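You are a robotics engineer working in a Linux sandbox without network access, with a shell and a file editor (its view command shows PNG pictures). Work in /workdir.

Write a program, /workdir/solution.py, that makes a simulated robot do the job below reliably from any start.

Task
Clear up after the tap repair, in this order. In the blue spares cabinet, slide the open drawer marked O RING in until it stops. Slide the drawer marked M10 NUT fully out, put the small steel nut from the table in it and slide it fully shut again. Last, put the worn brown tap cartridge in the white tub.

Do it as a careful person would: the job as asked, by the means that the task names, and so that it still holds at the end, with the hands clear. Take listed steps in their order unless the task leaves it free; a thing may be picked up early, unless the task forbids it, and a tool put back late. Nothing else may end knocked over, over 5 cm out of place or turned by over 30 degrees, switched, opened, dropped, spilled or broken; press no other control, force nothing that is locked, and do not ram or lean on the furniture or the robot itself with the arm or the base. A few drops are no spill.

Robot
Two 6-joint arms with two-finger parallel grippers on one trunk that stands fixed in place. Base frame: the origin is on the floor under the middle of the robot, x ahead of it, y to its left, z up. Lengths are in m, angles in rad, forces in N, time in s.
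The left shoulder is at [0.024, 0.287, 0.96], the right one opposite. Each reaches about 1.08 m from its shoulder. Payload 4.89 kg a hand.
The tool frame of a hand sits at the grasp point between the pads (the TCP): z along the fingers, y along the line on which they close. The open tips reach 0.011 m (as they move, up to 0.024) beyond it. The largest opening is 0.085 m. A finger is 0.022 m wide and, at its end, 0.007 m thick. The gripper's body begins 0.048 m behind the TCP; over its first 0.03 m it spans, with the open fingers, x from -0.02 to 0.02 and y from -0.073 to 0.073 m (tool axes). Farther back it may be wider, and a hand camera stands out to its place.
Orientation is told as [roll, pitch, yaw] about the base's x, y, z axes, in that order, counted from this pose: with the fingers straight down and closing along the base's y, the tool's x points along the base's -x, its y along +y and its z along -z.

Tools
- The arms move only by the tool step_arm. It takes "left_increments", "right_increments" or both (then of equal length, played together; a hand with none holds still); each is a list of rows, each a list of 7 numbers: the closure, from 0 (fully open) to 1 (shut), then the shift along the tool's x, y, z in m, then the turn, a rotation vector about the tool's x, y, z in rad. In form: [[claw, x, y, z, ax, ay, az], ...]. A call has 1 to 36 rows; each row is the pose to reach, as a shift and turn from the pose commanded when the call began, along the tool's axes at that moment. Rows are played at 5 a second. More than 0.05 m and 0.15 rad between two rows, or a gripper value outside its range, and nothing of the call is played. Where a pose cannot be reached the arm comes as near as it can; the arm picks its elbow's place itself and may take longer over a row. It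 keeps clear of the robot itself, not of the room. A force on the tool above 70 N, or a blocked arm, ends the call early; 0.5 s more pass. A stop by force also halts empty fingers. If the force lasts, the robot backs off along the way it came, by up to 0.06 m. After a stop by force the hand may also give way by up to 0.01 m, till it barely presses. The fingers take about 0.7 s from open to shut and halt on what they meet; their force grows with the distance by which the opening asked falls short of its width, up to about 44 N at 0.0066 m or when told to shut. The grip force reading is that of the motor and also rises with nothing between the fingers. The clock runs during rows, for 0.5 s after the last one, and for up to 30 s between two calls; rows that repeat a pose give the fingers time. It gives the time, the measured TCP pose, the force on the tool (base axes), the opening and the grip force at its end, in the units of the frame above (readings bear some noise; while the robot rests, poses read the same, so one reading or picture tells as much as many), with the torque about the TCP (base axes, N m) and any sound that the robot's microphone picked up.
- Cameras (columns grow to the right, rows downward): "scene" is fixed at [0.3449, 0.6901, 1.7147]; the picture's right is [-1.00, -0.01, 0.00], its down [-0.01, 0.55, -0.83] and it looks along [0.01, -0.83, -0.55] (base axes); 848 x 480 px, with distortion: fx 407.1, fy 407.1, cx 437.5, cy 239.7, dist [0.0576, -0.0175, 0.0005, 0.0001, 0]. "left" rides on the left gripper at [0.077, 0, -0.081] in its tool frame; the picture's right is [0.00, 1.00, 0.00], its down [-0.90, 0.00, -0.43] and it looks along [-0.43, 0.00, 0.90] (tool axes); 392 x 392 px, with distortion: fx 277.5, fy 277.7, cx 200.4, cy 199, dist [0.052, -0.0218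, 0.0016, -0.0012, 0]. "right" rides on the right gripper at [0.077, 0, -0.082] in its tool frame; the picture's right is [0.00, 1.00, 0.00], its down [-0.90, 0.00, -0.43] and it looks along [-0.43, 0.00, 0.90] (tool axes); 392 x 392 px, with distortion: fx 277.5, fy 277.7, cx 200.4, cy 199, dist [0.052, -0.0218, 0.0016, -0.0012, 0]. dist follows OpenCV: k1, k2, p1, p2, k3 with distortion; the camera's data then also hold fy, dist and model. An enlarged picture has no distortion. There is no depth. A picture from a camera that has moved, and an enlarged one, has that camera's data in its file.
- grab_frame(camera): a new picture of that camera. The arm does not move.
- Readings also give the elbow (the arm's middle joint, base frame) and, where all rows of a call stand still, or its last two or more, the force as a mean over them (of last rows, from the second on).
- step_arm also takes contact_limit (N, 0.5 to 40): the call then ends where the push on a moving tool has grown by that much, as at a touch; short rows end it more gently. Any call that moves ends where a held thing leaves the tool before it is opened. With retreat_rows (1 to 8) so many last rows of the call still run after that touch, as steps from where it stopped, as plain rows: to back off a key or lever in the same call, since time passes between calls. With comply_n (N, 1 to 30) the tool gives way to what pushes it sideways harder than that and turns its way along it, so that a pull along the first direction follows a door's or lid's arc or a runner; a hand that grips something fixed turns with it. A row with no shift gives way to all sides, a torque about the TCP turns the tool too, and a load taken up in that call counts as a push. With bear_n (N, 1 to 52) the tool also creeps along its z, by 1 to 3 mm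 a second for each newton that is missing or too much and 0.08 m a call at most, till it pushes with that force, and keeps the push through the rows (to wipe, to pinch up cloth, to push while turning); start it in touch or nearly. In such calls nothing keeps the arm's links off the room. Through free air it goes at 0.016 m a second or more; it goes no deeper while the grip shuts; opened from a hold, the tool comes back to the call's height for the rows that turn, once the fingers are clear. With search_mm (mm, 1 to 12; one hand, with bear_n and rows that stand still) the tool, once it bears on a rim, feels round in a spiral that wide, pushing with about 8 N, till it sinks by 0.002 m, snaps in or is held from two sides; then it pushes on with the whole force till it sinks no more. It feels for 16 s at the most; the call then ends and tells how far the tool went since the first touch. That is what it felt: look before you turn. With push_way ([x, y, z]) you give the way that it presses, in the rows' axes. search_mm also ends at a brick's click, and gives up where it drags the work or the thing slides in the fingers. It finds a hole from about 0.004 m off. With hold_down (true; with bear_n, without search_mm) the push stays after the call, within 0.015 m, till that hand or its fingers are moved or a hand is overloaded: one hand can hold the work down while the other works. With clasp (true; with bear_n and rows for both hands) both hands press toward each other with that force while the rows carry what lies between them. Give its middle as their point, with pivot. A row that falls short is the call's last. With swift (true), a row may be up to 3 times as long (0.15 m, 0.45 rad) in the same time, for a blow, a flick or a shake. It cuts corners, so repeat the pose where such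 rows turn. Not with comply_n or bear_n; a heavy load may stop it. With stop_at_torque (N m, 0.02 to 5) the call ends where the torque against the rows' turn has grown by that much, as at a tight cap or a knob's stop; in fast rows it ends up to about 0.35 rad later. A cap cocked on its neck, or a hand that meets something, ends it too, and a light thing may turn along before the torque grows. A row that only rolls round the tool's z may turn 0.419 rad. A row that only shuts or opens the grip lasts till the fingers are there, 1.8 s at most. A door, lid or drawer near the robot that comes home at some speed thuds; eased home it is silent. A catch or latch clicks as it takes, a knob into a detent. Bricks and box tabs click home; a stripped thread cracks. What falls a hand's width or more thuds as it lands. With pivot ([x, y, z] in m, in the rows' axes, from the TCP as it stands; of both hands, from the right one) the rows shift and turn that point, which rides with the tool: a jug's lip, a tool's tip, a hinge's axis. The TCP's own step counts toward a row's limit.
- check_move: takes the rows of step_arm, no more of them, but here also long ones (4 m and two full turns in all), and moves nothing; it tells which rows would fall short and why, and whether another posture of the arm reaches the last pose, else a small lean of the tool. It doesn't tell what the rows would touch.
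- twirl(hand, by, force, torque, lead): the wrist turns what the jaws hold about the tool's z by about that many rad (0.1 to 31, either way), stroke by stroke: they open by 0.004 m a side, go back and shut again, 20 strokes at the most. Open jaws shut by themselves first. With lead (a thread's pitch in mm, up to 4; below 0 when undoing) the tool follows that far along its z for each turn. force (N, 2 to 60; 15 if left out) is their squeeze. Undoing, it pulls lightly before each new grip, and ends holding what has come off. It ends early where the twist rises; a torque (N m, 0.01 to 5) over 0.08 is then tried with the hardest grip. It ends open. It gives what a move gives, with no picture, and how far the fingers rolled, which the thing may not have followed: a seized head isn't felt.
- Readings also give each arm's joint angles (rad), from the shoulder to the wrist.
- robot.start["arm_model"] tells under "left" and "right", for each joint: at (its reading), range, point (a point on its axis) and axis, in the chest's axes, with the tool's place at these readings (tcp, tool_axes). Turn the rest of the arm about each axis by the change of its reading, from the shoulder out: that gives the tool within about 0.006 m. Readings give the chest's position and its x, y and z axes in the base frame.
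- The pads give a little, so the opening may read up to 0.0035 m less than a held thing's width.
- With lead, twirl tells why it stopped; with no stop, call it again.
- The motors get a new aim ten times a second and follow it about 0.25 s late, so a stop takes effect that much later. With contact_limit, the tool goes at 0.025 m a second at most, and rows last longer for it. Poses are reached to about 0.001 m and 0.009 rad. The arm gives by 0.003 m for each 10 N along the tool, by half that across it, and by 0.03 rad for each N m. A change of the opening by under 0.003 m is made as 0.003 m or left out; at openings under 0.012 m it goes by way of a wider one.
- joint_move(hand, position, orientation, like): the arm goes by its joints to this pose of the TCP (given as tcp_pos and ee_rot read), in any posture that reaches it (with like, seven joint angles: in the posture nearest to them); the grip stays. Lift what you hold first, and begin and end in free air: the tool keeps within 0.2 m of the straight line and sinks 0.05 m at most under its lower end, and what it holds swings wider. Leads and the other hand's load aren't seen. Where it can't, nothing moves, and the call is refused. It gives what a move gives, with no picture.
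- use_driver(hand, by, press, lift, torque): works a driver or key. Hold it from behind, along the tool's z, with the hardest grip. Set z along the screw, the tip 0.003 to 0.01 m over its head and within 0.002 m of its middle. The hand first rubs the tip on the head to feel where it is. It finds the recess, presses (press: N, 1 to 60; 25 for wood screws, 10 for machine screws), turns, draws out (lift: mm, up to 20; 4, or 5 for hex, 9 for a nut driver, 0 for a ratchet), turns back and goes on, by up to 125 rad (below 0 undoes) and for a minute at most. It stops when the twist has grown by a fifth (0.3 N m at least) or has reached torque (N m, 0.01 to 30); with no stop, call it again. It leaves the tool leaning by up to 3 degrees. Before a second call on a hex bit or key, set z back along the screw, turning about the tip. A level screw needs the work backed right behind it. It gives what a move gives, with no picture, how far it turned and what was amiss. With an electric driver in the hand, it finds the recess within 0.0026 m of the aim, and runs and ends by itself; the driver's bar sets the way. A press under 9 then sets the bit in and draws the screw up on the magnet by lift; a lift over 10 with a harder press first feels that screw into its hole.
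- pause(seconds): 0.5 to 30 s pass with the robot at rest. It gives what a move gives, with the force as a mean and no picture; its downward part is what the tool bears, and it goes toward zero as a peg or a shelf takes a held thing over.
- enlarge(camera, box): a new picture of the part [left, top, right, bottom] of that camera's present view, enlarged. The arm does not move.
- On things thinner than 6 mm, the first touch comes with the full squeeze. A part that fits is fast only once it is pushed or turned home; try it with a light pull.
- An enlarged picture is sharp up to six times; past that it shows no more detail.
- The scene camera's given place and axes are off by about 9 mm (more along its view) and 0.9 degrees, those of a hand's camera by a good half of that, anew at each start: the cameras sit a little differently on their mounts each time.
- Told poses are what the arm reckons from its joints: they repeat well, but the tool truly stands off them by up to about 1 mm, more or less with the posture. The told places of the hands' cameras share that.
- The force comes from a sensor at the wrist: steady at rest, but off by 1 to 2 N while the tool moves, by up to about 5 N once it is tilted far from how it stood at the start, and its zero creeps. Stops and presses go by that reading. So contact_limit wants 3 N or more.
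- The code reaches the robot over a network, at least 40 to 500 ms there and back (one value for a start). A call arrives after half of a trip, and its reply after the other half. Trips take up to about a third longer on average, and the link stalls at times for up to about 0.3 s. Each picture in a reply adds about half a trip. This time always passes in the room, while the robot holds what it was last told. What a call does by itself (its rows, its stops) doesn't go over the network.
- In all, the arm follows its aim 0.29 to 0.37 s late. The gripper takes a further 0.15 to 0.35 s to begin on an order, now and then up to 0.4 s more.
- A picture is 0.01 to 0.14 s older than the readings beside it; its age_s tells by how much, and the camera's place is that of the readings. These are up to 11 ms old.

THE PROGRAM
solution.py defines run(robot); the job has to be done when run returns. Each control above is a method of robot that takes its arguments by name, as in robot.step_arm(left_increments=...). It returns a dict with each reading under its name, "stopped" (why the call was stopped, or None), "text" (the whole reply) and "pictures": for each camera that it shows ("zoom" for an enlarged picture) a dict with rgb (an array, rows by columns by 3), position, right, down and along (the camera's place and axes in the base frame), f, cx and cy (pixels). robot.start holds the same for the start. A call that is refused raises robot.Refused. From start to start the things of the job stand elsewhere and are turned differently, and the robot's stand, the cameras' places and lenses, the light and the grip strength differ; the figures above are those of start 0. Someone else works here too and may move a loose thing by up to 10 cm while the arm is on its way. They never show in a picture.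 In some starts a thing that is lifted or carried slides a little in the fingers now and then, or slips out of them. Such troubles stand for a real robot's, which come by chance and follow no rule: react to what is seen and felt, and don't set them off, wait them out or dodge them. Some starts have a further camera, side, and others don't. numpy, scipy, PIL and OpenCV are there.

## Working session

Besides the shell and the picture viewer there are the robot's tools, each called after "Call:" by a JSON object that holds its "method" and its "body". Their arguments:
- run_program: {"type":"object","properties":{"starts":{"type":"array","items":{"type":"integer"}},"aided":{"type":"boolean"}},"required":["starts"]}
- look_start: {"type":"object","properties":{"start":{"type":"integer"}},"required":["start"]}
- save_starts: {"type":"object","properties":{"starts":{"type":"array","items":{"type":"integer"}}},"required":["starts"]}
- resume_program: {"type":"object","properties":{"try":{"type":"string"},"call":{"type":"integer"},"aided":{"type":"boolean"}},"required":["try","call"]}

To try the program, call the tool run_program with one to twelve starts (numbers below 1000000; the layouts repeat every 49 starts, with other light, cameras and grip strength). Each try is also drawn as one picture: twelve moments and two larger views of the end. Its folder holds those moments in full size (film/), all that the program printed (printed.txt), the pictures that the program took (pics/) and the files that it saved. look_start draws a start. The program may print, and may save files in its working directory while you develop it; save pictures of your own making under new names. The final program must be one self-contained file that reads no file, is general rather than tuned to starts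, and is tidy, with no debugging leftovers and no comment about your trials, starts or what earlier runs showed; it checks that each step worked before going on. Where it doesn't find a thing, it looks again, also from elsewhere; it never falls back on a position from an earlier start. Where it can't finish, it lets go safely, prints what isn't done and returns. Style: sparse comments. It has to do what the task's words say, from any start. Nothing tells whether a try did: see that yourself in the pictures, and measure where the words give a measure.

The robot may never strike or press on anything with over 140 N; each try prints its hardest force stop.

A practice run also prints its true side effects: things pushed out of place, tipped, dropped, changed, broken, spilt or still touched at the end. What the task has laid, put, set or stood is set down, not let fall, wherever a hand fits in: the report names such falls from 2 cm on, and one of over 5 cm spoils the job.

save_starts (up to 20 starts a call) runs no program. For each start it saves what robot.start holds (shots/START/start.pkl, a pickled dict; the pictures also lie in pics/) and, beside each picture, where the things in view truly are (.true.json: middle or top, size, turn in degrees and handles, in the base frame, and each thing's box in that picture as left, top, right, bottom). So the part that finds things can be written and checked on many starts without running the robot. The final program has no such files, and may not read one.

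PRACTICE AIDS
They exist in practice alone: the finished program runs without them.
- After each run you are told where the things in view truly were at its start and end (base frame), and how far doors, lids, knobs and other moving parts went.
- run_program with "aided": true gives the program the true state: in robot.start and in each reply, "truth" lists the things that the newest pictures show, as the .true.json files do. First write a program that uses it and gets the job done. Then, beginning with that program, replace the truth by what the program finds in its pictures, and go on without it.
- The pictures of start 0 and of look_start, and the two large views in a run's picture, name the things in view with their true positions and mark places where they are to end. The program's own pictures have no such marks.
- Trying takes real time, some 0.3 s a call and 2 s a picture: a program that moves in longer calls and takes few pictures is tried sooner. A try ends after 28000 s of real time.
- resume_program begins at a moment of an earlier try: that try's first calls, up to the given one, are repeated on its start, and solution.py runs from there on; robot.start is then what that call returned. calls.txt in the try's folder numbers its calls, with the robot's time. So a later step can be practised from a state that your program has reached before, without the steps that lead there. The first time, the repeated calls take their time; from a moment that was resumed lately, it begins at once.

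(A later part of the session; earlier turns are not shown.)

```bash
cd /workdir && cat build.sh && wc -l src/*.py solution.py && cat src/a_head.py src/b_vision.py
```

```text
cat src/a_head.py src/b_vision.py src/c_job.py > lib.py
if [ "$1" = final ]; then cp lib.py solution.py; else cat lib.py src/z_debug.py > solution.py; fi
python3 -c "import solution" && wc -l lib.py
   217 src/a_head.py
   301 src/b_vision.py
   509 src/c_job.py
    62 src/vis0.py
    42 src/vis1.py
    53 src/z_debug.py
    21 src/z_exp.py
    11 src/z_resume.py
  1080 solution.py
  2296 total
"""Clear up after the tap repair, working with the left arm and its hand camera."""
from collections import namedtuple
from contextlib import contextmanager
from functools import lru_cache
from itertools import product

import cv2
import numpy as np
from PIL import Image, ImageDraw, ImageFont
from scipy.optimize import least_squares
from scipy.spatial import cKDTree
from scipy.spatial.transform import Rotation

X, Y, Z = np.eye(3)
DOWN = np.diag([-1.0, 1.0, -1.0])
OPEN = 0.0854
HOVER = 0.1

TABLE, TABLE_EDGE = 0.88, 0.33  # its height, and how far it reaches out from the drawers' fronts
TUB_RIM = TABLE + 0.065
TUB_OUTER = (0.177, 0.163, 0.035)  # length, width, corner radius
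TUB_INNER = (0.149, 0.135, 0.021)
TUB_FLOOR = (0.125, 0.110, 0.015)
NUT_HEIGHT, NUT_RADII = 0.005, (0.006, 0.0029)
CARTRIDGE_RADIUS = 0.011
BROWN_PART = [(-0.04, 0.004), (-0.014, 0.004), (-0.014, 0.007), (-0.004, 0.012), (0.005, 0.012)]
PALE_PART = [(0.005, 0.0095), (0.028, 0.0095), (0.028, 0.006), (0.04, 0.006)]

# A drawer's measures count from the middle of its front: x inward, y left, z up.
FRONT = np.array([0.124, 0.082])
PITCH = np.array([0.130, 0.091])
LABEL = np.array([0.086, 0.016])
LABEL_Z, TAB_Z, FLOOR_Z, SIDE_Z = 0.0165, -0.017, -0.038, 0.027
TAB_LENGTH, TAB_WIDTH, TRAVEL = 0.031, 0.035, 0.12

Thing = namedtuple("Thing", "at yaw on_edge", defaults=[False])


class Trouble(Exception):
    """A step can't be done."""


class Missed(Trouble):
    """A try at a step went amiss and may be repeated."""


class Blocked(Missed):
    """A thing can't be seen or reached as matters stand."""


# ---- Poses: [x, y, z, the lean from straight down as a level rotation vector, yaw] ----

def turn(vector):
    return Rotation.from_rotvec(vector).as_matrix()


def heading(angle):
    return np.array([np.cos(angle), np.sin(angle), 0.0])


def pose(at, yaw=0.0, lean=0.0, toward=0.0):
    yaw, lean, toward = np.radians([yaw, lean, toward])
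    return np.r_[at, lean * np.sin(toward), -lean * np.cos(toward), yaw]


def axes(p):
    return turn([p[3], p[4], 0]) @ turn(Z * p[5]) @ DOWN


def read_pose(reading, hand):
    R = Rotation.from_euler("xyz", reading[hand + "_ee_rot"]).as_matrix()
    swing = np.cross(Z, R[:, 2])
    swing /= np.sinc(np.arccos(np.clip(R[2, 2], -1, 1)) / np.pi)
    twist = turn(-swing) @ R
    return np.r_[reading[hand + "_tcp_pos"], swing[:2], np.arctan2(twist[1, 0], twist[0, 0])]


def shifted(p, by):
    return p + np.r_[by, 0, 0, 0]


def backed(p, distance):
    return shifted(p, -distance * axes(p)[:, 2])


def line(a, b, step, angle=0.12):
    count = max(np.linalg.norm((b - a)[:3]) / step, np.linalg.norm((b - a)[3:]) / angle, 1)
    return list(np.linspace(a, b, int(np.ceil(count)) + 1)[1:])


def rows_from(start, poses, gap):
    R = axes(start)
    return [np.r_[1 - gap / OPEN, (p - start)[:3] @ R, Rotation.from_matrix(R.T @ axes(p)).as_rotvec()].tolist()
            for p in poses]


def tip_length(gap):
    return np.sqrt(0.0575 ** 2 - (0.037 - (OPEN - gap) / 2) ** 2) - 0.033


def tips_at(p, gap):
    """Moves the pose so that the finger tips, not the TCP, lie at its place."""
    return backed(p, tip_length(gap))


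# ---- Shapes of the robot and the room ----

@lru_cache
def hand_balls(gap):
    """Balls (x, y, z, radius) in the tool frame that outline fingers, body and camera."""
    tip, balls = tip_length(gap), []
    for up in np.arange(0.004, 0.105, 0.006):
        wide = np.interp(up, [0, 0.037, 0.051, 0.088], np.array([0.008, 0.01, 0.031, 0.061])
                         + gap * np.array([0.5, 0.5, 0.5, 0.14]))
        deep = 0.011 if up < 0.04 else 0.02
        across = (-1, 1) if up < 0.055 else (-1, -0.6, -0.2, 0.2, 0.6, 1)
        balls += [(x * (deep - 0.004), y * (wide - 0.004), tip - up, 0.004) for x in (-1, 1) for y in across]
    balls += [(*(0.03 * heading(a)[:2]), -0.085, 0.008) for a in np.arange(12) * np.pi / 6]
    balls += [(0, 0, z, 0.038) for z in (-0.11, -0.13, -0.15)]
    return np.array(balls + [(0.083, 0, -0.093, 0.026), (0.06, 0, -0.11, 0.014)])


def placed(balls, p):
    return np.c_[balls[:, :3] @ axes(p).T + p[:3], balls[:, 3]]


class Arm:
    JOINTS = [0, 1, 3, 4, 5, 6]

    def __init__(self, start):
        model, chest = start["arm_model"]["left"], np.array(start["chest position"])
        self.at, self.range, self.point, self.axis = (
            np.array(model[key], float)[self.JOINTS] for key in ("at", "range", "point", "axis"))
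        self.point += chest
        self.tcp, self.tool = model["tcp"] + chest, np.array(model["tool_axes"]).T

    def forward(self, joints):
        R, t, points, ways = np.eye(3), np.zeros(3), [], []
        for point, axis, r in zip(self.point, self.axis, turn(self.axis * (joints - self.at)[:, None])):
            points.append(R @ point + t)
            ways.append(R @ axis)
            t, R = t + R @ (point - r @ point), R @ r
        return R @ self.tcp + t, R @ self.tool, np.array(points), np.array(ways)

    def solve(self, p, joints):
        goal = axes(p)
        for _ in range(25):
            tcp, R, points, ways = self.forward(joints)
            error = np.r_[p[:3] - tcp, Rotation.from_matrix(goal @ R.T).as_rotvec()]
            if np.abs(error).max() < 5e-4:
                return joints
            J = np.vstack([np.cross(ways, tcp - points).T, ways.T])
            change = np.linalg.solve(J.T @ J + 1e-4 * np.eye(6), J.T @ error)
            joints = np.clip(joints + change * min(1, 0.3 / np.abs(change).max()), *(self.range + [0.04, -0.04]).T)
        return None

    def balls(self, joints):
        _, R, (_, _, elbow, first, second, flange), _ = self.forward(joints)
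        middle = flange - 0.1 * R[:, 2]
        links = [(elbow, first, 0.045), (first, second, 0.058), (second, middle, 0.058), (middle, flange, 0.042)]
        return np.array([(*at, radius) for a, b, radius in links
                         for at in np.linspace(a, b, int(np.linalg.norm(b - a) / 0.03) + 2)])


def box_distance(excess):
    return np.linalg.norm(np.maximum(excess, 0), axis=-1) + np.minimum(excess.max(-1), 0)


def rounded_distance(xy, length, width, radius):
    return box_distance(np.abs(xy) - np.stack([length / 2 - radius, width / 2 - radius], -1)) - radius


class Room:
    """What is known of the cabinet (its drawers go by column and row), the tub and the clutter."""

    def __init__(self, origin):
        self.origin, self.yaw, self.cells = origin, 0.0, [(0, 0)]
        self.out, self.tub, self.clutter = {}, None, np.zeros((0, 2))

    def at(self, cell, x=0.0, y=0.0, z=0.0):
        return self.origin + turn(Z * self.yaw) @ (np.r_[0, cell * PITCH] + [x, y, z])

    def cell_of(self, point):
        local = (point - self.origin) @ turn(Z * self.yaw)
        return tuple(int(k) for k in np.round(local[1:] / PITCH))

    def boxes(self):
        wide, high = FRONT / 2
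        boxes = [[(0, -1, min(row for _, row in self.cells) * PITCH[1] - 0.066), (0.3, 1, 2)]]
        boxes += [[(-TAB_LENGTH, y - TAB_WIDTH / 2, z + TAB_Z - 0.004), (0, y + TAB_WIDTH / 2, z + TAB_Z + 0.004)]
                  for y, z in (cell * PITCH for cell in self.cells if cell not in self.out)]
        for cell, out in self.out.items():
            boxes += list(np.r_[-out, cell * PITCH] + [
                [(0, -wide, -high), (0.003, wide, high)],
                [(-TAB_LENGTH, -TAB_WIDTH / 2, TAB_Z - 0.004), (0, TAB_WIDTH / 2, TAB_Z + 0.004)],
                [(0, -wide, -high), (out, 0.005 - wide, SIDE_Z)],
                [(0, wide - 0.005, -high), (out, wide, SIDE_Z)],
                [(0, -wide, -high), (out, wide, FLOOR_Z)]])
        return np.array(boxes)

    def clearance(self, balls):
        points = ((balls[:, :3] - self.origin) @ turn(Z * self.yaw))[:, None]
        low, high = self.boxes().swapaxes(0, 1)
        distance = box_distance(np.maximum(low - points, points - high)).min(1)
        if self.tub:
            xy, z = ((balls[:, :3] - self.tub.at) @ turn(Z * self.tub.yaw))[:, :2], balls[:, 2]
            inner = rounded_distance(xy, *(np.interp(z, [TABLE, TUB_RIM], s) for s in zip(TUB_FLOOR, TUB_INNER)))
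            wall = box_distance(np.c_[np.maximum(inner - 0.008, -inner), z - TUB_RIM])
            rim = box_distance(np.c_[np.maximum(rounded_distance(xy, *TUB_OUTER), -inner),
                                     np.abs(z - TUB_RIM + 0.005) - 0.005])
            distance = np.min([distance, wall, rim], 0)
        return (distance - balls[:, 3]).min()

    def in_tub(self, point):
        return rounded_distance(((point - self.tub.at) @ turn(Z * self.tub.yaw))[:2], *TUB_INNER) < 0


# ---- Vision ----

class View:
    """A hand camera's picture. `lens` corrects the camera's told place and axes, in the tool frame."""

    def __init__(self, picture, tool, gap, lens):
        self.rgb, self.tool = picture["rgb"], axes(tool)
        self.told_eye = np.array(picture["position"], float)
        self.told_axes = np.array([picture[key] for key in ("right", "down", "along")], float).T
        self.focal = np.array([picture["f"], picture.get("fy", picture["f"])])
        self.centre = np.array([picture["cx"], picture["cy"]])
        self.distortion = picture.get("dist", np.zeros(5))[:4]
        self.correct(lens)
        self.free = np.ones(self.rgb.shape[:2], np.uint8)
        for *at, radius in placed(hand_balls(gap), tool):
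            depth = (at - self.eye) @ self.axes[:, 2]
            if depth > 0.055 and radius < 0.005:
                u, v = self.project(np.array(at))
                cv2.circle(self.free, (int(u), int(v)), int(0.008 * self.focal[0] / depth), 0, -1)

    def correct(self, lens):
        self.eye = self.told_eye + self.tool @ lens[:3]
        self.axes = turn(self.tool @ lens[3:]) @ self.told_axes

    def project(self, points):
        local = (points - self.eye) @ self.axes
        x, y = np.moveaxis(np.clip(local[..., :2] / np.maximum(local[..., 2:], 1e-4), -1.5, 1.5), -1, 0)
        k1, k2, p1, p2 = self.distortion
        r = x * x + y * y
        k = 1 + k1 * r + k2 * r * r
        bent = [x * k + 2 * p1 * x * y + p2 * (r + 2 * x * x), y * k + 2 * p2 * x * y + p1 * (r + 2 * y * y)]
        return np.stack(bent, -1) * self.focal + self.centre

    def shows(self, point):
        u, v = self.project(point).astype(int)
        return 0 <= u < self.free.shape[1] and 0 <= v < self.free.shape[0] and self.free[v, u] > 0

    def slant(self, point):
        return np.linalg.norm((point - self.eye)[:2]) / (self.eye[2] - point[2])

    def aim(self, height):
        way = self.axes[:, 2]
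        return self.eye + way * (height - self.eye[2]) / way[2]

    def flatten(self, centre, size, step, right=X, down=Y):
        """The picture laid on a plane: the image, where it is valid, and each pixel's place."""
        u, v = (np.arange(-round(s / step / 2), round(s / step / 2) + 1) * step for s in np.broadcast_to(size, 2))
        points = centre + u[None, :, None] * right + v[:, None, None] * down
        where = self.project(points).astype(np.float32)
        image = cv2.remap(self.rgb, where, None, cv2.INTER_CUBIC, borderMode=cv2.BORDER_REPLICATE)
        return image.astype(np.float32), cv2.remap(self.free, where, None, cv2.INTER_NEAREST) > 0, points


def blur(image, sigma):
    return cv2.GaussianBlur(image, (0, 0), sigma)


def correlate(image, kernel):
    return cv2.filter2D(image.astype(np.float32), -1, kernel, borderType=cv2.BORDER_CONSTANT)


def shrink(mask, size):
    return cv2.erode(mask.astype(np.uint8), np.ones((size, size), np.uint8), borderValue=0) > 0


def peaks(score, count, radius):
    score = score.astype(np.float32)
    for _ in range(count):
        _, top, _, at = cv2.minMaxLoc(score)
        yield top, at[::-1]
        cv2.circle(score, at, int(radius), -1, -1)


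def best_turn(scorer, angles):
    scores = np.array([scorer(angle) for angle in angles])
    return scores.max(0), np.array(angles)[scores.argmax(0)]


def find_fronts(view, centre, yaw):
    """White rectangles of a drawer front's shape on an upright plane: middle and size against a true front's."""
    step, right = 0.001, -heading(yaw + np.pi / 2)
    image, seen, points = view.flatten(centre, (0.9, 0.7), step, right, -Z)
    red, inner = blur(image[..., 0], 0.8) * seen, shrink(seen, 7)
    white = cv2.blur(cv2.dilate(red, np.ones((25, 25), np.uint8)), (25, 25))
    found = []
    for level in (0.55, 0.68, 0.8):
        mask = cv2.morphologyEx((red > level * white).astype(np.uint8), cv2.MORPH_OPEN, np.ones((3, 3), np.uint8))
        for contour in cv2.findContours(mask, cv2.RETR_LIST, cv2.CHAIN_APPROX_NONE)[0]:
            if len(contour) < 150 or not inner[contour[:, 0, 1], contour[:, 0, 0]].all():
                continue
            (u, v), sides, _ = cv2.minAreaRect(contour)
            w, h = max(sides) + 1, min(sides) + 1
            level_lying = np.ptp(contour[:, 0, 0]) > np.ptp(contour[:, 0, 1])
            filled = cv2.contourArea(cv2.convexHull(contour)) > 0.93 * w * h and cv2.contourArea(contour) > 0.8 * w * h
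            at = points[0, 0] + step * (u * right - v * Z)
            if (level_lying and filled and abs(w / h * FRONT[1] / FRONT[0] - 1) < 0.08
                    and all(np.linalg.norm(at - other) > 0.02 for other, _ in found)):
                found.append((at, w * step / FRONT[0]))
    return found


def fit_cabinet(room, views):
    """Fits the cabinet's place and the camera's mounting error to the grid of fronts in all the views."""
    lens = np.zeros(6)
    for tolerance in (0.14, 0.06, 0.04):
        marks = [(view, room.cell_of(at), view.project(at)) for view in views
                 for at, size in find_fronts(view, room.origin, room.yaw) if abs(size - 1) < tolerance]
        if len(marks) < 10 or len({view for view, *_ in marks}) < 3:
            return None

        def misfit(x):
            room.origin, room.yaw = x[:3].copy(), x[3]
            for view in views:
                view.correct(x[4:])
            errors = [view.project(room.at(cell)) - pixel for view, cell, pixel in marks]
            return np.r_[np.ravel(errors), x[4:] * [75, 75, 75, 43, 43, 43]]

        fit = least_squares(misfit, np.r_[room.origin, room.yaw, lens], loss="soft_l1", f_scale=0.4, x_scale=0.001)
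        lens, error = fit.x[4:], np.median(np.abs(misfit(fit.x)))
    room.cells = sorted({cell for _, cell, _ in marks})
    return lens if error < 0.6 else None


def lettering(text):
    sheet = Image.new("L", (700, 140))
    ImageDraw.Draw(sheet).text((20, 10), text, 255, ImageFont.load_default(90), stroke_width=2)
    ink = sheet.crop(sheet.getbbox()).resize([round(s * 1000) for s in LABEL], Image.BOX)
    return -blur(np.pad(np.array(ink, np.float32), 3), 1.0)


def read_label(room, views, text, cells):
    """The cell whose label reads `text`, and how far out that label stands; None if there is none."""
    template, right, best = lettering(text), -heading(room.yaw + np.pi / 2), (0.72, None)
    for cell, out, view in product(cells, np.arange(0, TRAVEL + 0.02, 0.004), views):
        at = room.at(cell, -out, 0, LABEL_Z)
        if view.shows(at):
            image, seen, _ = view.flatten(at, LABEL + 0.009, 0.001, right, -Z)
            score = cv2.matchTemplate(blur(image.mean(2), 0.7), template, cv2.TM_CCOEFF_NORMED).max()
            if score * seen.mean() > best[0]:
                best = score, (cell, out)
    return best[1]


def hexagon(radius):
    return np.array([radius * heading(k * np.pi / 3)[:2] for k in range(6)])


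def rounded(length, width, radius):
    corners = np.array([(1, 1), (-1, 1), (-1, -1), (1, -1)]) * [length / 2 - radius, width / 2 - radius]
    return np.array([corner + radius * heading((k + a) * np.pi / 2)[:2]
                     for k, corner in enumerate(corners) for a in np.linspace(0, 1, 4)])


def lathe(profile):
    return np.array(profile + [(x, -r) for x, r in profile[::-1]])


def turned(polygons, angles):
    return {angle: [polygon @ turn(Z * angle)[:2, :2].T for polygon in polygons] for angle in angles}


def nut_on_edge(yaw, ray):
    """The faces that a nut standing on its edge shows along the ray, cast on the level of its middle."""
    near = -np.copysign(NUT_HEIGHT / 2, ray @ heading(yaw)) * heading(yaw)
    rim, hole = (hexagon(radius) @ [heading(yaw + np.pi / 2), Z] for radius in NUT_RADII)
    faces = [rim + near, hole + near] + [np.array([a + near, a - near, b - near, b + near])
                                         for a, b in zip(rim, np.roll(rim, 1, 0)) if (a + b) @ ray < 0]
    return [(face - face[:, 2:] * ray / ray[2])[:, :2] for face in faces]


def match_outline(view, centre, size, step, outlines, sigma=1.2):
    """Where on a level plane the picture's edges best run along the polygons given for each yaw: (score, Thing)."""
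    image, seen, points = view.flatten(centre, size, step)
    if not seen.any():
        return 0.0, None
    smooth = blur(np.sqrt(image), sigma)
    gx, gy = cv2.Sobel(smooth, -1, 1, 0), cv2.Sobel(smooth, -1, 0, 1)
    power = (gx * gx + gy * gy).sum(2)
    weight = seen / (power + 4 * np.median(power[seen]) + 1e-6)
    doubled = [(gx * gx - gy * gy).sum(2) * weight, 2 * (gx * gy).sum(2) * weight]
    half = int(max(np.abs(polygon).max() for polygons in outlines.values() for polygon in polygons) / step) + 2

    def scorer(angle):
        kernels, total = np.zeros((2, 2 * half + 1, 2 * half + 1), np.float32), 0
        for polygon in outlines[angle]:
            corners = polygon / step + half
            for a, b in zip(corners, np.roll(corners, -1, 0)):
                count = max(1, round(2 * np.linalg.norm(b - a)))
                u, v = np.round(np.linspace(a, b, 2 * count + 1)[1::2]).astype(int).T
                for kernel, value in zip(kernels, -heading(2 * np.arctan2(*(b - a)[::-1]))):
                    np.add.at(kernel, (v, u), value)
                total += count
        return sum(map(correlate, doubled, kernels)) / total

    score, angle = best_turn(scorer, list(outlines))
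    (top, at), (rival, _) = peaks(score, 2, half)
    return top - max(0, rival - 0.45), Thing(points[at], angle[at])  # along straight edges there are good rivals


def match_tub(view):
    rim = [rounded(*TUB_OUTER), rounded(*TUB_INNER)]
    _, tub = match_outline(view, view.aim(TUB_RIM), 0.6, 0.003, turned(rim, np.radians(np.arange(0, 180, 4))), 0.8)
    near = tub.yaw + np.radians([quarter + k for quarter in (0, 90) for k in range(-3, 4)])
    return match_outline(view, tub.at, 0.27, 0.001, turned(rim, near))


def match_nut(view, near, on_edge):
    centre = np.r_[near[:2], TABLE + NUT_HEIGHT]
    if on_edge:
        outlines = {yaw: nut_on_edge(yaw, centre - view.eye) for yaw in np.radians(np.arange(0, 180, 5))}
    else:
        outlines = turned([hexagon(radius) for radius in NUT_RADII], np.radians(np.arange(0, 60, 5)))
    return match_outline(view, centre, 0.036, 0.0002, outlines, 1.5)


def dark_spots(view):
    """Places of small dark spots that stand alone on the table, the clearest first."""
    image, seen, points = view.flatten(view.aim(TABLE + NUT_HEIGHT), 0.6, 0.001)
    smooth = blur(np.log(image + 8).mean(2), 2.5)
    xx, yy, xy = (cv2.Sobel(smooth, -1, *order) for order in ((2, 0), (0, 2), (1, 1)))
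    mean, spread = (xx + yy) / 2, np.hypot((xx - yy) / 2, xy)
    busy = (np.abs(mean) + spread) * seen
    ring = (np.abs(np.hypot(*np.mgrid[-20:21, -20:21]) - 16) <= 4).astype(np.float32)
    around = correlate(busy, ring) / np.maximum(correlate(seen, ring), 0.2 * ring.sum())
    score = (mean - spread) / (around + 2 * np.median(busy[seen]) + 1e-9) * shrink(seen, 9)
    return [points[at] for top, at in peaks(score, 3, 15) if top > 1.3]


def match_brown(view, centre, size, step, angles, count=1):
    """Places that show the cartridge's pattern of a brown head and a pale body: [(score, Thing)]."""
    image, seen, points = view.flatten(np.r_[centre[:2], TABLE + CARTRIDGE_RADIUS], size, step)
    smooth = blur(image, 1.0) + 8
    red = np.log(smooth[..., 0] / smooth[..., 2])
    ground = cv2.medianBlur((red * 80 + 80).clip(0, 255).astype(np.uint8), int(0.04 / step) | 1) / 80 - 1
    red, half = np.clip(red - ground, -0.3, 0.9) * seen, int(0.05 / step)

    def scorer(angle):
        brown, pale, window = layers = np.zeros((3, 2 * half + 1, 2 * half + 1), np.float32)
        for layer, profile in zip(layers, (BROWN_PART, PALE_PART, [(-0.047, 0.018), (0.044, 0.018)])):
            corners = lathe(profile) @ turn(Z * angle)[:2, :2].T / step + half
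            cv2.fillPoly(layer, [np.round(corners * 16).astype(np.int32)], 1, shift=4)
        template, area = blur(brown - 0.25 * pale, 1.0), window.sum()
        template = (template - template[window > 0].mean()) * window
        spread = np.maximum(correlate(red * red, window) - correlate(red, window) ** 2 / area, 0)
        return correlate(red, template / np.linalg.norm(template)) / np.sqrt(spread + area * 0.12 ** 2)

    score, angle = best_turn(scorer, angles)
    return [(top, Thing(points[at], angle[at])) for top, at in peaks(score, count, 0.04 / step)]


def find_clutter(view, height):
    """Points of a level plane at which the picture shows sharp edges."""
    image, seen, points = view.flatten(view.aim(height), 0.6, 0.002)
    smooth = blur(np.log(image + 20).mean(2), 0.8)
    edge = np.hypot(cv2.Sobel(smooth, -1, 1, 0), cv2.Sobel(smooth, -1, 0, 1))
    return points[(edge > 0.35) & shrink(seen, 5)][:, :2]


def changed_area(before, after, centre, size):
    """The area of a level patch that looks different in the two views."""
    (old, seen, _), (new, also_seen, _) = (view.flatten(centre, size, 0.0005) for view in (before, after))
    change = np.log(blur(new.mean(2), 1.5) + 10) - np.log(blur(old.mean(2), 1.5) + 10)
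    change -= cv2.blur(change, (61, 61))
    return np.count_nonzero(shrink((np.abs(change) > 0.15) & seen & also_seen, 3)) * 0.0005 ** 2


def ring_against_ground(view, thing):
    image, _, points = view.flatten(thing.at, 0.024, 0.0004)
    radius = np.linalg.norm(points - thing.at, axis=2)
    return np.median(image[np.abs(radius - 0.004) < 0.001]) / (np.median(image[radius > 0.008]) + 1)


def sight_nut(hand, view, near):
    for at in near + dark_spots(view):
        if view.shows(at) and at[0] > hand.room.origin[0] - TABLE_EDGE:
            close = hand.zoom(view, at, 0.025)
            for on_edge in (False, True):
                score, nut = match_nut(close, at, on_edge)
                if score > 0.61 and ring_against_ground(close, nut) < 2.2:
                    return nut._replace(on_edge=on_edge)
    return None


def pale_against_brown(view, thing):
    image, _, _ = view.flatten(thing.at, (0.05, 0.01), 0.001, heading(thing.yaw), heading(thing.yaw + np.pi / 2))
    return image[:, 34:].mean() / (image[:, 17:28].mean() + 1)


def sight_cartridge(hand, view, near):
    centre = near[0] if near else view.aim(TABLE)
    for score, guess in match_brown(view, centre, 0.6, 0.002, np.radians(np.arange(0, 360, 10)), 4):
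        if score < 0.42 or pale_against_brown(view, guess) < 0.7:
            continue
        close = hand.zoom(view, guess.at, 0.065)
        (score, thing), = match_brown(close, guess.at, 0.12, 0.0006, guess.yaw + np.radians(np.arange(-14, 15, 2)))
        shape, _ = match_outline(close, thing.at, 0.1, 0.0004, turned([lathe(BROWN_PART + PALE_PART)], [thing.yaw]), 2)
        if score > 0.55 and shape > 0.35 and pale_against_brown(close, thing) > 0.8:
            return thing
    return None
```

```bash
cd /workdir && cat src/c_job.py
```

```text
# ---- Ways to grip: the pose has the finger tips on the table; `width` is the thing's between the fingers ----

Grip = namedtuple("Grip", "cost pose gap width")


def nut_grips(nut):
    for yaw, lean in product(range(-120, 121, 10), (0, 5, -5, 10, -10, 16, -16, 24, -24, 32, -32, 40, -40)):
        skew = yaw - np.degrees(nut.yaw)
        if nut.on_edge:
            cost, width = abs((skew + 45) % 90 - 45), NUT_HEIGHT if 45 < skew % 180 < 135 else 0.0105
        else:
            cost, width = abs((skew + 30) % 60 - 30) / 15, 0.0105
        ahead = np.clip(lean * 0.0007, -0.009, 0.009) * heading(np.radians(yaw))  # leaning, only the low corner grips
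        at = np.r_[nut.at[:2], TABLE + 0.011 * np.sin(np.radians(abs(lean)))] + ahead
        yield Grip(abs(lean) + cost, tips_at(pose(at, yaw, lean, yaw), 0.028), 0.028, width)


def cartridge_grips(cartridge):
    middle = np.r_[cartridge.at[:2], TABLE + CARTRIDGE_RADIUS]
    for quarter, lean, skew in product(range(4), (0, 8, -8, 16, -16, 25, -25, 34, -34, 42, -42), (0, 12, -12)):
        yaw = (np.degrees(cartridge.yaw) + 90 * quarter + skew + 180) % 360 - 180
        lengthwise = quarter % 2
        if abs(yaw) > 150 or lengthwise and skew:
            continue
        gap, width = (OPEN, 0.078) if lengthwise else (0.038, 0.021)
        depth = (CARTRIDGE_RADIUS - 0.011 * np.sin(np.radians(abs(lean)))) / np.cos(np.radians(lean))
        at = middle if lengthwise else middle + 0.004 * heading(cartridge.yaw)
        p = backed(pose(at, yaw, lean, yaw), -depth)
        yield Grip(abs(lean) + abs(skew) + 60 * lengthwise, tips_at(p, gap), gap, width)


def distances(clutter, points):
    return cKDTree(clutter).query(points[..., :2])[0]


def uncrowded(grips, clutter, top):
    """Adds to each grip's cost where the parts of the fingers below `top` come close to clutter."""
    grips = list(grips)
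    pads = np.array([placed(hand_balls(grip.gap)[:8], grip.pose) for grip in grips])
    free = np.hypot(distances(clutter, pads), np.maximum(0, pads[..., 2] - top)).min(1)
    return [grip._replace(cost=grip.cost + 1500 * max(0, 0.011 - f)) for grip, f in zip(grips, free)]


Kind = namedtuple("Kind", "name sight grips radius height")
NUT = Kind("the nut", sight_nut, nut_grips, 0.015, NUT_HEIGHT)
CARTRIDGE = Kind("the cartridge", sight_cartridge, cartridge_grips, 0.046, 2 * CARTRIDGE_RADIUS)

# What the hand holds: the hand's pose counted from the thing's place on the table, and its outline in the tool frame.
Load = namedtuple("Load", "pose balls width")


def load_of(kind, thing, p, width):
    foot, radius = np.r_[thing.at[:2], TABLE], kind.height / 2
    along = np.linspace(-1, 1, 7)[:, None] * (kind.radius - 0.015) * heading(thing.yaw)
    return Load(shifted(p, -foot), np.c_[(foot + radius * Z + along - p[:3]) @ axes(p), np.full(7, radius)], width)


# ---- The left hand: moves, touches and pictures ----

class Hand:
    def __init__(self, robot):
        self.robot, self.reading, self.arm = robot, robot.start, Arm(robot.start)
        self.room, self.lens, self.asked, self.held = None, np.zeros(6), OPEN, None

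    @property
    def pose(self):
        return read_pose(self.reading, "left")

    @property
    def gap(self):
        return self.reading["left_finger_gap"]

    def balls(self, gap):
        return np.r_[hand_balls(gap), self.held.balls] if self.held else hand_balls(gap)

    def look(self):
        return View(self.robot.grab_frame(camera="left")["pictures"]["left"], self.pose, self.gap, self.lens)

    def zoom(self, view, point, radius):
        half = np.clip(radius * view.focal[0] / np.linalg.norm(point - view.eye), 33, 150)
        middle = np.clip(view.project(point), half, np.array(view.free.shape[::-1]) - half)
        picture = self.robot.enlarge(camera="left", box=np.r_[middle - half, middle + half].tolist())
        return View(picture["pictures"]["zoom"], self.pose, self.gap, self.lens)

    def play(self, poses, **options):
        """Runs through the poses; tells whether something stopped the hand."""
        for first in range(0, len(poses), 24):
            part = poses[first:first + 24]
            rows = rows_from(self.pose, part + part[-1:], self.asked)
            self.reading = self.robot.step_arm(left_increments=rows, **options)
            if self.held and (self.gap < self.held.width / 3 or "left the tool" in str(self.reading["stopped"])):
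                self.held = None
                raise Missed("it slipped out of the fingers")
            if self.reading["stopped"]:
                return True
        return False

    def move(self, *goals, within=0.005):
        stops, step = [self.pose, *goals], 0.025 if self.held else 0.04
        if self.play([p for a, b in zip(stops, stops[1:]) for p in line(a, b, step)]):
            raise Missed("a move was stopped: " + self.reading["stopped"])
        if np.abs((self.pose - goals[-1]) * [1, 1, 1, 0.1, 0.1, 0.1]).max() > within:
            raise Missed("the arm fell short of a pose")

    def feel(self, goal, step, force, **options):
        return self.play(line(self.pose, goal, step), contact_limit=force, **options)

    def fingers(self, gap):
        self.asked = gap
        self.play([self.pose])

    @contextmanager
    def dip(self):
        """Brings the hand back to where it hovers now, also after a miss or a slip."""
        hover = self.pose
        try:
            yield
            self.move(hover)
        except Missed:
            self.move(hover)
            raise

    def descend(self, goal, slack):
        """Goes along the fingers until it touches; gives the height over the goal there (-inf with no touch)."""
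        touched = self.feel(backed(goal, slack), 0.005, 6) or self.feel(shifted(goal, -0.007 * Z), 0.001, 4)
        return self.pose[2] - goal[2] if touched else -np.inf

    def passable(self, stops, gap, margin):
        joints, hand = np.array(self.reading["left_joint angles"])[Arm.JOINTS], self.balls(gap)
        margin = min(margin, self.room.clearance(np.r_[placed(hand, stops[0]), self.arm.balls(joints)]) - 0.001)
        for a, b in zip(stops, stops[1:]):
            for p in line(a, b, 0.012):
                joints = self.arm.solve(p, joints)
                if joints is None or self.room.clearance(np.r_[placed(hand, p), self.arm.balls(joints)]) < margin:
                    return False
        return True

    def route(self, goal, gap, then=None, via=()):
        """Stops on a free way to the goal, from which `then` can be reached in turn; None if there is none."""
        here, margin = self.pose, 0.008 if then is None else 0.003
        lane = self.room.origin[0] - TRAVEL - 0.1
        out, back = (shifted(p, X * min(0, lane - p[0])) for p in (here, goal))
        upright = pose([lane - 0.02, (here[1] + goal[1]) / 2, TABLE + 0.22], np.degrees(here[5] + goal[5]) / 2)
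        for way in ([*via, goal], [goal], [out, back, goal], [out, upright, back, goal])[not via:]:
            stops = way if then is None else way + [then]
            if self.passable([here] + stops, gap, margin):
                check = self.robot.check_move(left_increments=rows_from(here, stops, gap))
                if not check.get("left hand would fall short"):
                    return way
        return None

    def travel(self, goal, gap):
        narrow = min(gap, self.asked)
        way = self.room.clearance(placed(self.balls(gap), goal)) > 0.003 and self.route(goal, narrow)
        if not way:
            return False
        self.asked = narrow
        self.move(*way)
        if gap > narrow:
            self.fingers(gap)
        return True

    def choose(self, grips, via=()):
        """The best of the grips that hand and arm can get to along the fingers, and the way to its hover pose."""
        rated = []
        for grip in grips:
            hand = self.balls(grip.gap)
            room = min(self.room.clearance(placed(hand, backed(grip.pose, d))) for d in (0, 0.03, 0.06, HOVER))
            if room > 0.003:
                cost = grip.cost + 1500 * max(0, 0.012 - room) + abs(grip.pose[5] - self.pose[5]) + abs(grip.pose[5])
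                rated.append(grip._replace(cost=cost))
        joints = np.array(self.reading["left_joint angles"])[Arm.JOINTS]
        for grip in sorted(rated, key=lambda grip: grip.cost):
            hover = backed(grip.pose, HOVER)
            ends = [self.arm.solve(p, joints) for p in (grip.pose, hover)]
            if all(end is not None and self.room.clearance(self.arm.balls(end)) > 0.006 for end in ends):
                way = self.route(hover, grip.gap, grip.pose, via)
                if way:
                    return grip, way
        return None, None


# ---- The job ----

class Job:
    def __init__(self, robot):
        self.robot, self.hand = robot, Hand(robot)
        self.room, self.drawers, self.table_views, self.drawer_view = None, {}, [], None

    def park_right_arm(self):
        start = read_pose(self.robot.start, "right")
        rows = rows_from(start, line(start, pose([0.27, -0.33, 1.45]), 0.04), OPEN)
        if self.robot.step_arm(right_increments=rows)["stopped"]:
            raise Trouble("the right arm can't be moved aside")

    def find_cabinet(self):
        hand = self.hand
        for y, z, yaw in ((0.1, 1.33, 0), (0.18, 1.38, -15), (0.05, 1.28, 0), (0.15, 1.33, 20), (0.15, 1.33, -35)):
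            hand.move(pose([0.27, y, z], yaw, 58, yaw), within=np.inf)
            hand.lens = np.zeros(6)
            views = [hand.look()]
            eye = views[0].eye
            fronts = np.array([eye + (at - eye) / size for at, size in find_fronts(views[0], eye + 0.45 * X, 0)])
            if len(fronts) < 3:
                continue
            middle = np.median(fronts, 0)
            self.room = hand.room = Room(fronts[np.linalg.norm((fronts - middle) * [3, 1, 1], axis=1).argmin()])
            for dy, dz, yaw, lean, toward in ((-0.04, 0.03, -80, 70, -20), (0.04, 0.03, 60, 66, 0),
                                              (0, 0.09, 0, 40, 0), (-0.05, 0, -10, 55, -10)):
                hand.move(pose(middle + [-0.21, dy, dz], yaw, lean, toward), within=np.inf)
                views.append(hand.look())
            lens = fit_cabinet(self.room, views)
            if lens is None:
                continue
            hand.lens = lens
            low, high = np.min(self.room.cells, 0), np.max(self.room.cells, 0)
            cells = list(product(*map(range, low - 1, high + 2)))
            labels = {text: read_label(self.room, views, text, cells) for text in ("O RING", "M10 NUT")}
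            if all(labels.values()):
                self.drawers = {text: cell for text, (cell, _) in labels.items()}
                self.room.out = {cell: out for cell, out in labels.values() if out > 0.015}
                lowest = min(row for _, row in [*self.room.cells, *self.drawers.values()])
                self.room.cells = [cell for cell in cells if cell[1] >= lowest]
                return
        raise Trouble("the drawers marked O RING and M10 NUT weren't found")

    def facing(self, cell, x, z):
        yaw = np.degrees(self.room.yaw)
        return pose(self.room.at(cell, x, 0, z), yaw, 55, yaw)

    def inward(self, p):
        """How far the hand stands beyond the pose, the way the drawers shut."""
        return (self.hand.pose - p)[:3] @ heading(self.room.yaw)

    def shut(self, text):
        hand, cell, gap = self.hand, self.drawers[text], 0.014
        way = heading(self.room.yaw)
        home = tips_at(self.facing(cell, -0.0063, 0.008), gap)  # the tips' upper edge on the shut front
        for force in (12, 20, 30):
            if not hand.travel(shifted(home, -way * (self.room.out.get(cell, 0) + 0.045)), gap):
                raise Trouble(f"the {text} drawer can't be reached")
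            stopped = (hand.feel(shifted(home, -0.012 * way), 0.005, force)
                       or hand.feel(shifted(home, 0.01 * way), 0.0015, force))
            self.room.out[cell] = max(0, -self.inward(home))
            hand.move(shifted(hand.pose, -0.06 * way))
            if stopped and self.room.out[cell] < 0.004:
                del self.room.out[cell]
                return
        raise Trouble(f"the {text} drawer doesn't go fully in")

    def pull_out(self, text):
        hand, cell, gap = self.hand, self.drawers[text], 0.06
        way, shut = heading(self.room.yaw), self.facing(cell, -0.03, TAB_Z + 0.008)
        for force in (12, 18, 25):
            tab = shifted(shut, -way * self.room.out.get(cell, 0))
            if not hand.travel(shifted(tab, -0.05 * way), gap):
                raise Trouble(f"the {text} drawer can't be reached")
            at_end = False
            if not hand.feel(tab, 0.005, 8):
                hand.fingers(0)
                if abs(hand.gap - TAB_WIDTH) < 0.007:
                    stopped = (hand.feel(shifted(shut, -way * (TRAVEL - 0.012)), 0.005, force, comply_n=6)
                               or hand.feel(shifted(shut, -way * (TRAVEL + 0.03)), 0.0015, force, comply_n=6))
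                    self.room.out[cell] = min(TRAVEL, -self.inward(shut))
                    at_end = stopped and hand.gap > TAB_WIDTH - 0.007 and self.room.out[cell] > TRAVEL - 0.005
                hand.fingers(gap)
            hand.move(shifted(hand.pose, -0.045 * way))
            if at_end:
                return
        raise Trouble(f"the {text} drawer doesn't come fully out")

    def look_at_table(self):
        view = self.hand.look()
        score, tub = match_tub(view)
        if score > 0.45:
            self.room.tub = tub
        self.table_views = self.table_views[-3:] + [(view, find_clutter(view, TABLE))]
        return view, score > 0.45

    def viewpoints(self, first):
        """Looks the table over from one place after another, beginning at the one nearest to y = `first`."""
        face = self.room.origin[0]
        for x, z, yaw, lean, ys in ((-0.24, 0.24, 0, 0, (-0.08, 0.08, 0.24)), (-0.13, 0.19, 80, 8, (-0.15, 0.05)),
                                    (-0.13, 0.19, -80, 8, (0.05, 0.25)), (-0.26, 0.19, 80, 0, (-0.15, 0.1)),
                                    (-0.26, 0.19, -80, 0, (0, 0.2)), (-0.14, 0.13, 0, 25, (-0.12, 0.05, 0.22))):
            for y in sorted(ys, key=lambda y: abs(y - first)):
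                gap = self.hand.asked if self.hand.held else OPEN
                if self.hand.travel(pose([face + x, y, TABLE + z], yaw, lean), gap):
                    yield self.look_at_table()

    def find_tub(self):
        if not any(whole for _, whole in self.viewpoints(self.room.tub.at[1] if self.room.tub else 0)):
            raise Blocked("the tub wasn't found")

    def find(self, kind, first=0.08):
        for view, _ in self.viewpoints(first):
            thing = kind.sight(self.hand, view, [])
            if thing:
                return thing
        raise Blocked(kind.name + " wasn't found")

    def clutter(self):
        return np.concatenate([edges for _, edges in self.table_views])

    def best_grip(self, kind, thing):
        clutter = self.clutter()
        others = clutter[np.linalg.norm(clutter - thing.at[:2], axis=1) > kind.radius]
        return self.hand.choose(uncrowded(kind.grips(thing), others, TABLE + 0.015))

    def pick(self, kind, thing):
        hand, settled = self.hand, False
        for _ in range(5):
            grip, way = self.best_grip(kind, thing)
            if not grip:
                raise Blocked(kind.name + " can't be reached")
            hand.asked = grip.gap
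            hand.move(*way)
            if settled:
                break
            view, _ = self.look_at_table()
            seen, slant = kind.sight(hand, view, [thing.at]), view.slant(thing.at)
            if not seen:
                self.find_tub()
                seen, slant = self.find(kind, thing.at[1]), 0
            # A slanting view misplaces a thing by a part of its height.
            settled = np.linalg.norm(seen.at - thing.at) < 0.005 + 0.5 * kind.height * slant
            if not settled or kind.height * slant < 0.016:
                thing = seen
        else:
            raise Missed(kind.name + " keeps moving")
        with hand.dip():
            if abs(hand.descend(grip.pose, 0.008)) > (0.0075 if self.room.in_tub(thing.at) else 0.0035):
                raise Missed("the fingers didn't get down beside " + kind.name)
            hand.move(shifted(hand.pose, Z * (tip_length(grip.width) - tip_length(grip.gap) + kind.height / 12)))
            hand.fingers(0)
            if not max(0.002, grip.width - 0.0065) < hand.gap < grip.width + 0.005:
                hand.fingers(grip.gap)
                raise Missed("the fingers didn't close on " + kind.name)
            hand.held = load_of(kind, thing, hand.pose, hand.gap)
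        return thing

    def placings(self, spot, cost=0.0):
        """Poses that set the held thing down on the spot: turned any way, and level unless that can't be."""
        held = self.hand.held
        for angle, level in product(np.radians(np.arange(-165, 181, 15)), (1, 0.5, 0)):
            R, tilt = turn(Z * angle), np.degrees(np.linalg.norm(held.pose[3:5])) * (1 - level)
            p = np.r_[spot + R @ (held.pose[:3] * [level, level, 1]), level * R[:2, :2] @ held.pose[3:5],
                      held.pose[5] + angle]
            if abs(p[5]) < 2.4 and (level == 1 or tilt > 2):
                yield Grip(cost + tilt, p, min(OPEN, held.width + 0.012), held.width)

    def set_down(self, grip, slack):
        """From the hover pose: lowers the held thing until it is borne, lets go and draws back."""
        hand = self.hand
        with hand.dip():
            if not -0.007 < hand.descend(grip.pose, slack) < slack:
                raise Missed("nothing firm was felt at the height where the thing should come to rest")
            hand.held = None
            hand.fingers(min(OPEN, max(0.02, hand.gap + 0.012)))

    def set_aside(self, near):
        """Lays the held thing on a clear part of the table, well out from the cabinet."""
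        spots = np.array([(self.room.origin[0] - x, y, TABLE)
                          for x in (0.225, 0.245, 0.265) for y in np.arange(-0.1, 0.27, 0.02)])
        spots = spots[[any(view.shows(spot) for view, _ in self.table_views) and not self.room.in_tub(spot)
                       for spot in spots]]
        free = np.minimum(distances(self.clutter(), spots),
                          [self.room.clearance(np.r_[spot, 0.015][None]) for spot in spots])
        cost = -1000 * np.minimum(free, 0.06) + 20 * np.linalg.norm(spots - near, axis=1)
        grip, way = self.hand.choose(p for k in cost.argsort()[:4] for p in self.placings(spots[k], cost[k]))
        if not grip:
            raise Trouble("there is no clear place on the table")
        self.hand.move(*way)
        self.set_down(grip, 0.04)

    def upright_with_drawer_out(self, nut):
        before = self.room.out
        self.room.out = {**before, self.drawers["M10 NUT"]: TRAVEL}
        grip, _ = self.best_grip(NUT, nut)
        self.room.out = before
        return grip is not None and np.linalg.norm(grip.pose[3:5]) < np.radians(11)

    def look_into(self, cell):
        for x, lean, yaw in product((-0.075, -0.095), (20, 28, 36), (-80, 80)):
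            at = self.room.at(cell, x, 0.02 * np.sign(yaw), 0.1)
            if self.hand.travel(pose(at, yaw, lean), 0.06):
                return self.hand.look()
        raise Trouble("the hand can't look into the drawer")

    def fetch_nut(self, cell):
        self.find_tub()
        nut = self.find(NUT)
        if cell not in self.room.out:
            if not self.upright_with_drawer_out(nut):
                self.set_aside(self.pick(NUT, nut).at)
                nut = self.find(NUT, self.hand.pose[1])
            self.pull_out("M10 NUT")
            self.drawer_view = self.look_into(cell)
        self.pick(NUT, nut)

    def nut_into_drawer(self):
        hand, cell = self.hand, self.drawers["M10 NUT"]
        if not hand.held:
            try:
                self.fetch_nut(cell)
            except Blocked as trouble:
                if cell not in self.room.out:
                    raise
                self.shut("M10 NUT")
                raise Missed(f"{trouble} with the drawer out")
        floor = self.room.at(cell, -0.05, 0, FLOOR_Z + 0.003)
        grips = uncrowded(self.drawer_placings(cell), find_clutter(self.drawer_view, floor[2]), floor[2] + 0.014)
        # It goes up beside the drawer, on the side away from the tub.
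        beside = self.room.at(cell, -TRAVEL - 0.07, 0.13 * np.sign(floor[1] - self.room.tub.at[1]), 0.1)
        grip, way = hand.choose(grips, [pose([*beside[:2], hand.pose[2]], 0, 18), pose(beside, 0, 18)])
        if not grip:
            raise Trouble("the hand can't get into the drawer")
        try:
            hand.move(*way)
            self.set_down(grip._replace(pose=shifted(grip.pose, -0.008 * Z)), 0.013)
        except Missed as miss:
            if hand.held or hand.pose[2] < floor[2]:
                raise
            print("Looking for the nut, because", miss)
        if changed_area(self.drawer_view, self.look_into(cell), floor, (0.13, 0.11)) < 12e-6:
            raise Missed("the nut isn't seen in the drawer")

    def drawer_placings(self, cell):
        """Poses with the finger tips 8 mm over the drawer's floor, leaning away from the cabinet."""
        yaw = np.degrees(self.room.yaw)
        for x, lean in product(np.arange(0.03, 0.09, 0.003), range(2, 35, 4)):
            at = self.room.at(cell, -x, 0, FLOOR_Z + 0.008 + 0.011 * np.sin(np.radians(lean)))
            yield Grip(abs(lean - 22) / 4, tips_at(pose(at, yaw, lean, yaw), 0.02), 0.02, self.hand.gap)

    def cartridge_into_tub(self):
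        hand = self.hand
        if hand.held:
            self.set_aside(hand.pose[:3])
        self.find_tub()
        cartridge = self.find(CARTRIDGE)
        if self.room.in_tub(cartridge.at):
            return
        cartridge = self.pick(CARTRIDGE, cartridge)
        # Holding it by its ends or at a slant, the hand would hardly fit in the tub.
        if hand.gap > 0.05 or np.linalg.norm(hand.pose[3:5]) > np.radians(20):
            self.set_aside(cartridge.at)
            self.pick(CARTRIDGE, self.find(CARTRIDGE, hand.pose[1]))
        self.set_down(self.over_tub(), 0.02)
        self.find_tub()
        if not self.room.in_tub(self.find(CARTRIDGE, self.room.tub.at[1]).at):
            raise Missed("the cartridge isn't in the tub")

    def over_tub(self):
        for _ in range(4):
            tub = self.room.tub
            spots = [(np.r_[tub.at[:2], TABLE] + off * heading(tub.yaw + k * np.pi / 2), 300 * off)
                     for off, k in [(0, 0), *product([0.015], range(4))]]
            grip, way = self.hand.choose(p for spot, cost in spots for p in self.placings(spot, cost))
            if not grip:
                raise Missed("the hand can't get into the tub with this hold")
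            self.hand.move(*way)
            if self.tub_in_place(tub):
                return grip
        raise Missed("the tub keeps moving")

    def tub_in_place(self, tub):
        score, seen = match_tub(self.hand.look())
        if score > 0.3 and np.linalg.norm(seen.at - tub.at) < 0.008:
            return True
        hover = self.hand.pose
        self.find_tub()
        return np.linalg.norm(self.room.tub.at - tub.at) < 0.005 and self.hand.travel(hover, 0)

    def withdraw(self):
        hand = self.hand
        if hand.held:
            self.set_aside(hand.pose[:3])
        if self.room:
            hand.travel(pose([self.room.origin[0] - 0.25, 0.15, TABLE + 0.3]), OPEN)


def repeat(step, tries=8):
    for left in reversed(range(tries)):
        try:
            return step()
        except Missed as miss:
            if not left:
                raise
            print("Trying again:", miss)


def run(robot):
    job = Job(robot)
    steps = [("moving the right arm aside", job.park_right_arm),
             ("finding the drawers", job.find_cabinet),
             ("sliding the O RING drawer in", lambda: job.shut("O RING")),
             ("putting the nut in the pulled-out M10 NUT drawer", job.nut_into_drawer),
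             ("shutting the M10 NUT drawer", lambda: job.shut("M10 NUT")),
             ("putting the cartridge in the tub", job.cartridge_into_tub)]
    try:
        while steps:
            repeat(steps[0][1])
            steps.pop(0)
    except (Trouble, robot.Refused) as trouble:
        print(f"Stopped, because {trouble}. Not done: {'; '.join(name for name, _ in steps)}.")
    try:
        repeat(job.withdraw, 2)
    except (Trouble, robot.Refused) as trouble:
        print(f"The hand isn't drawn back, because {trouble}.")
```

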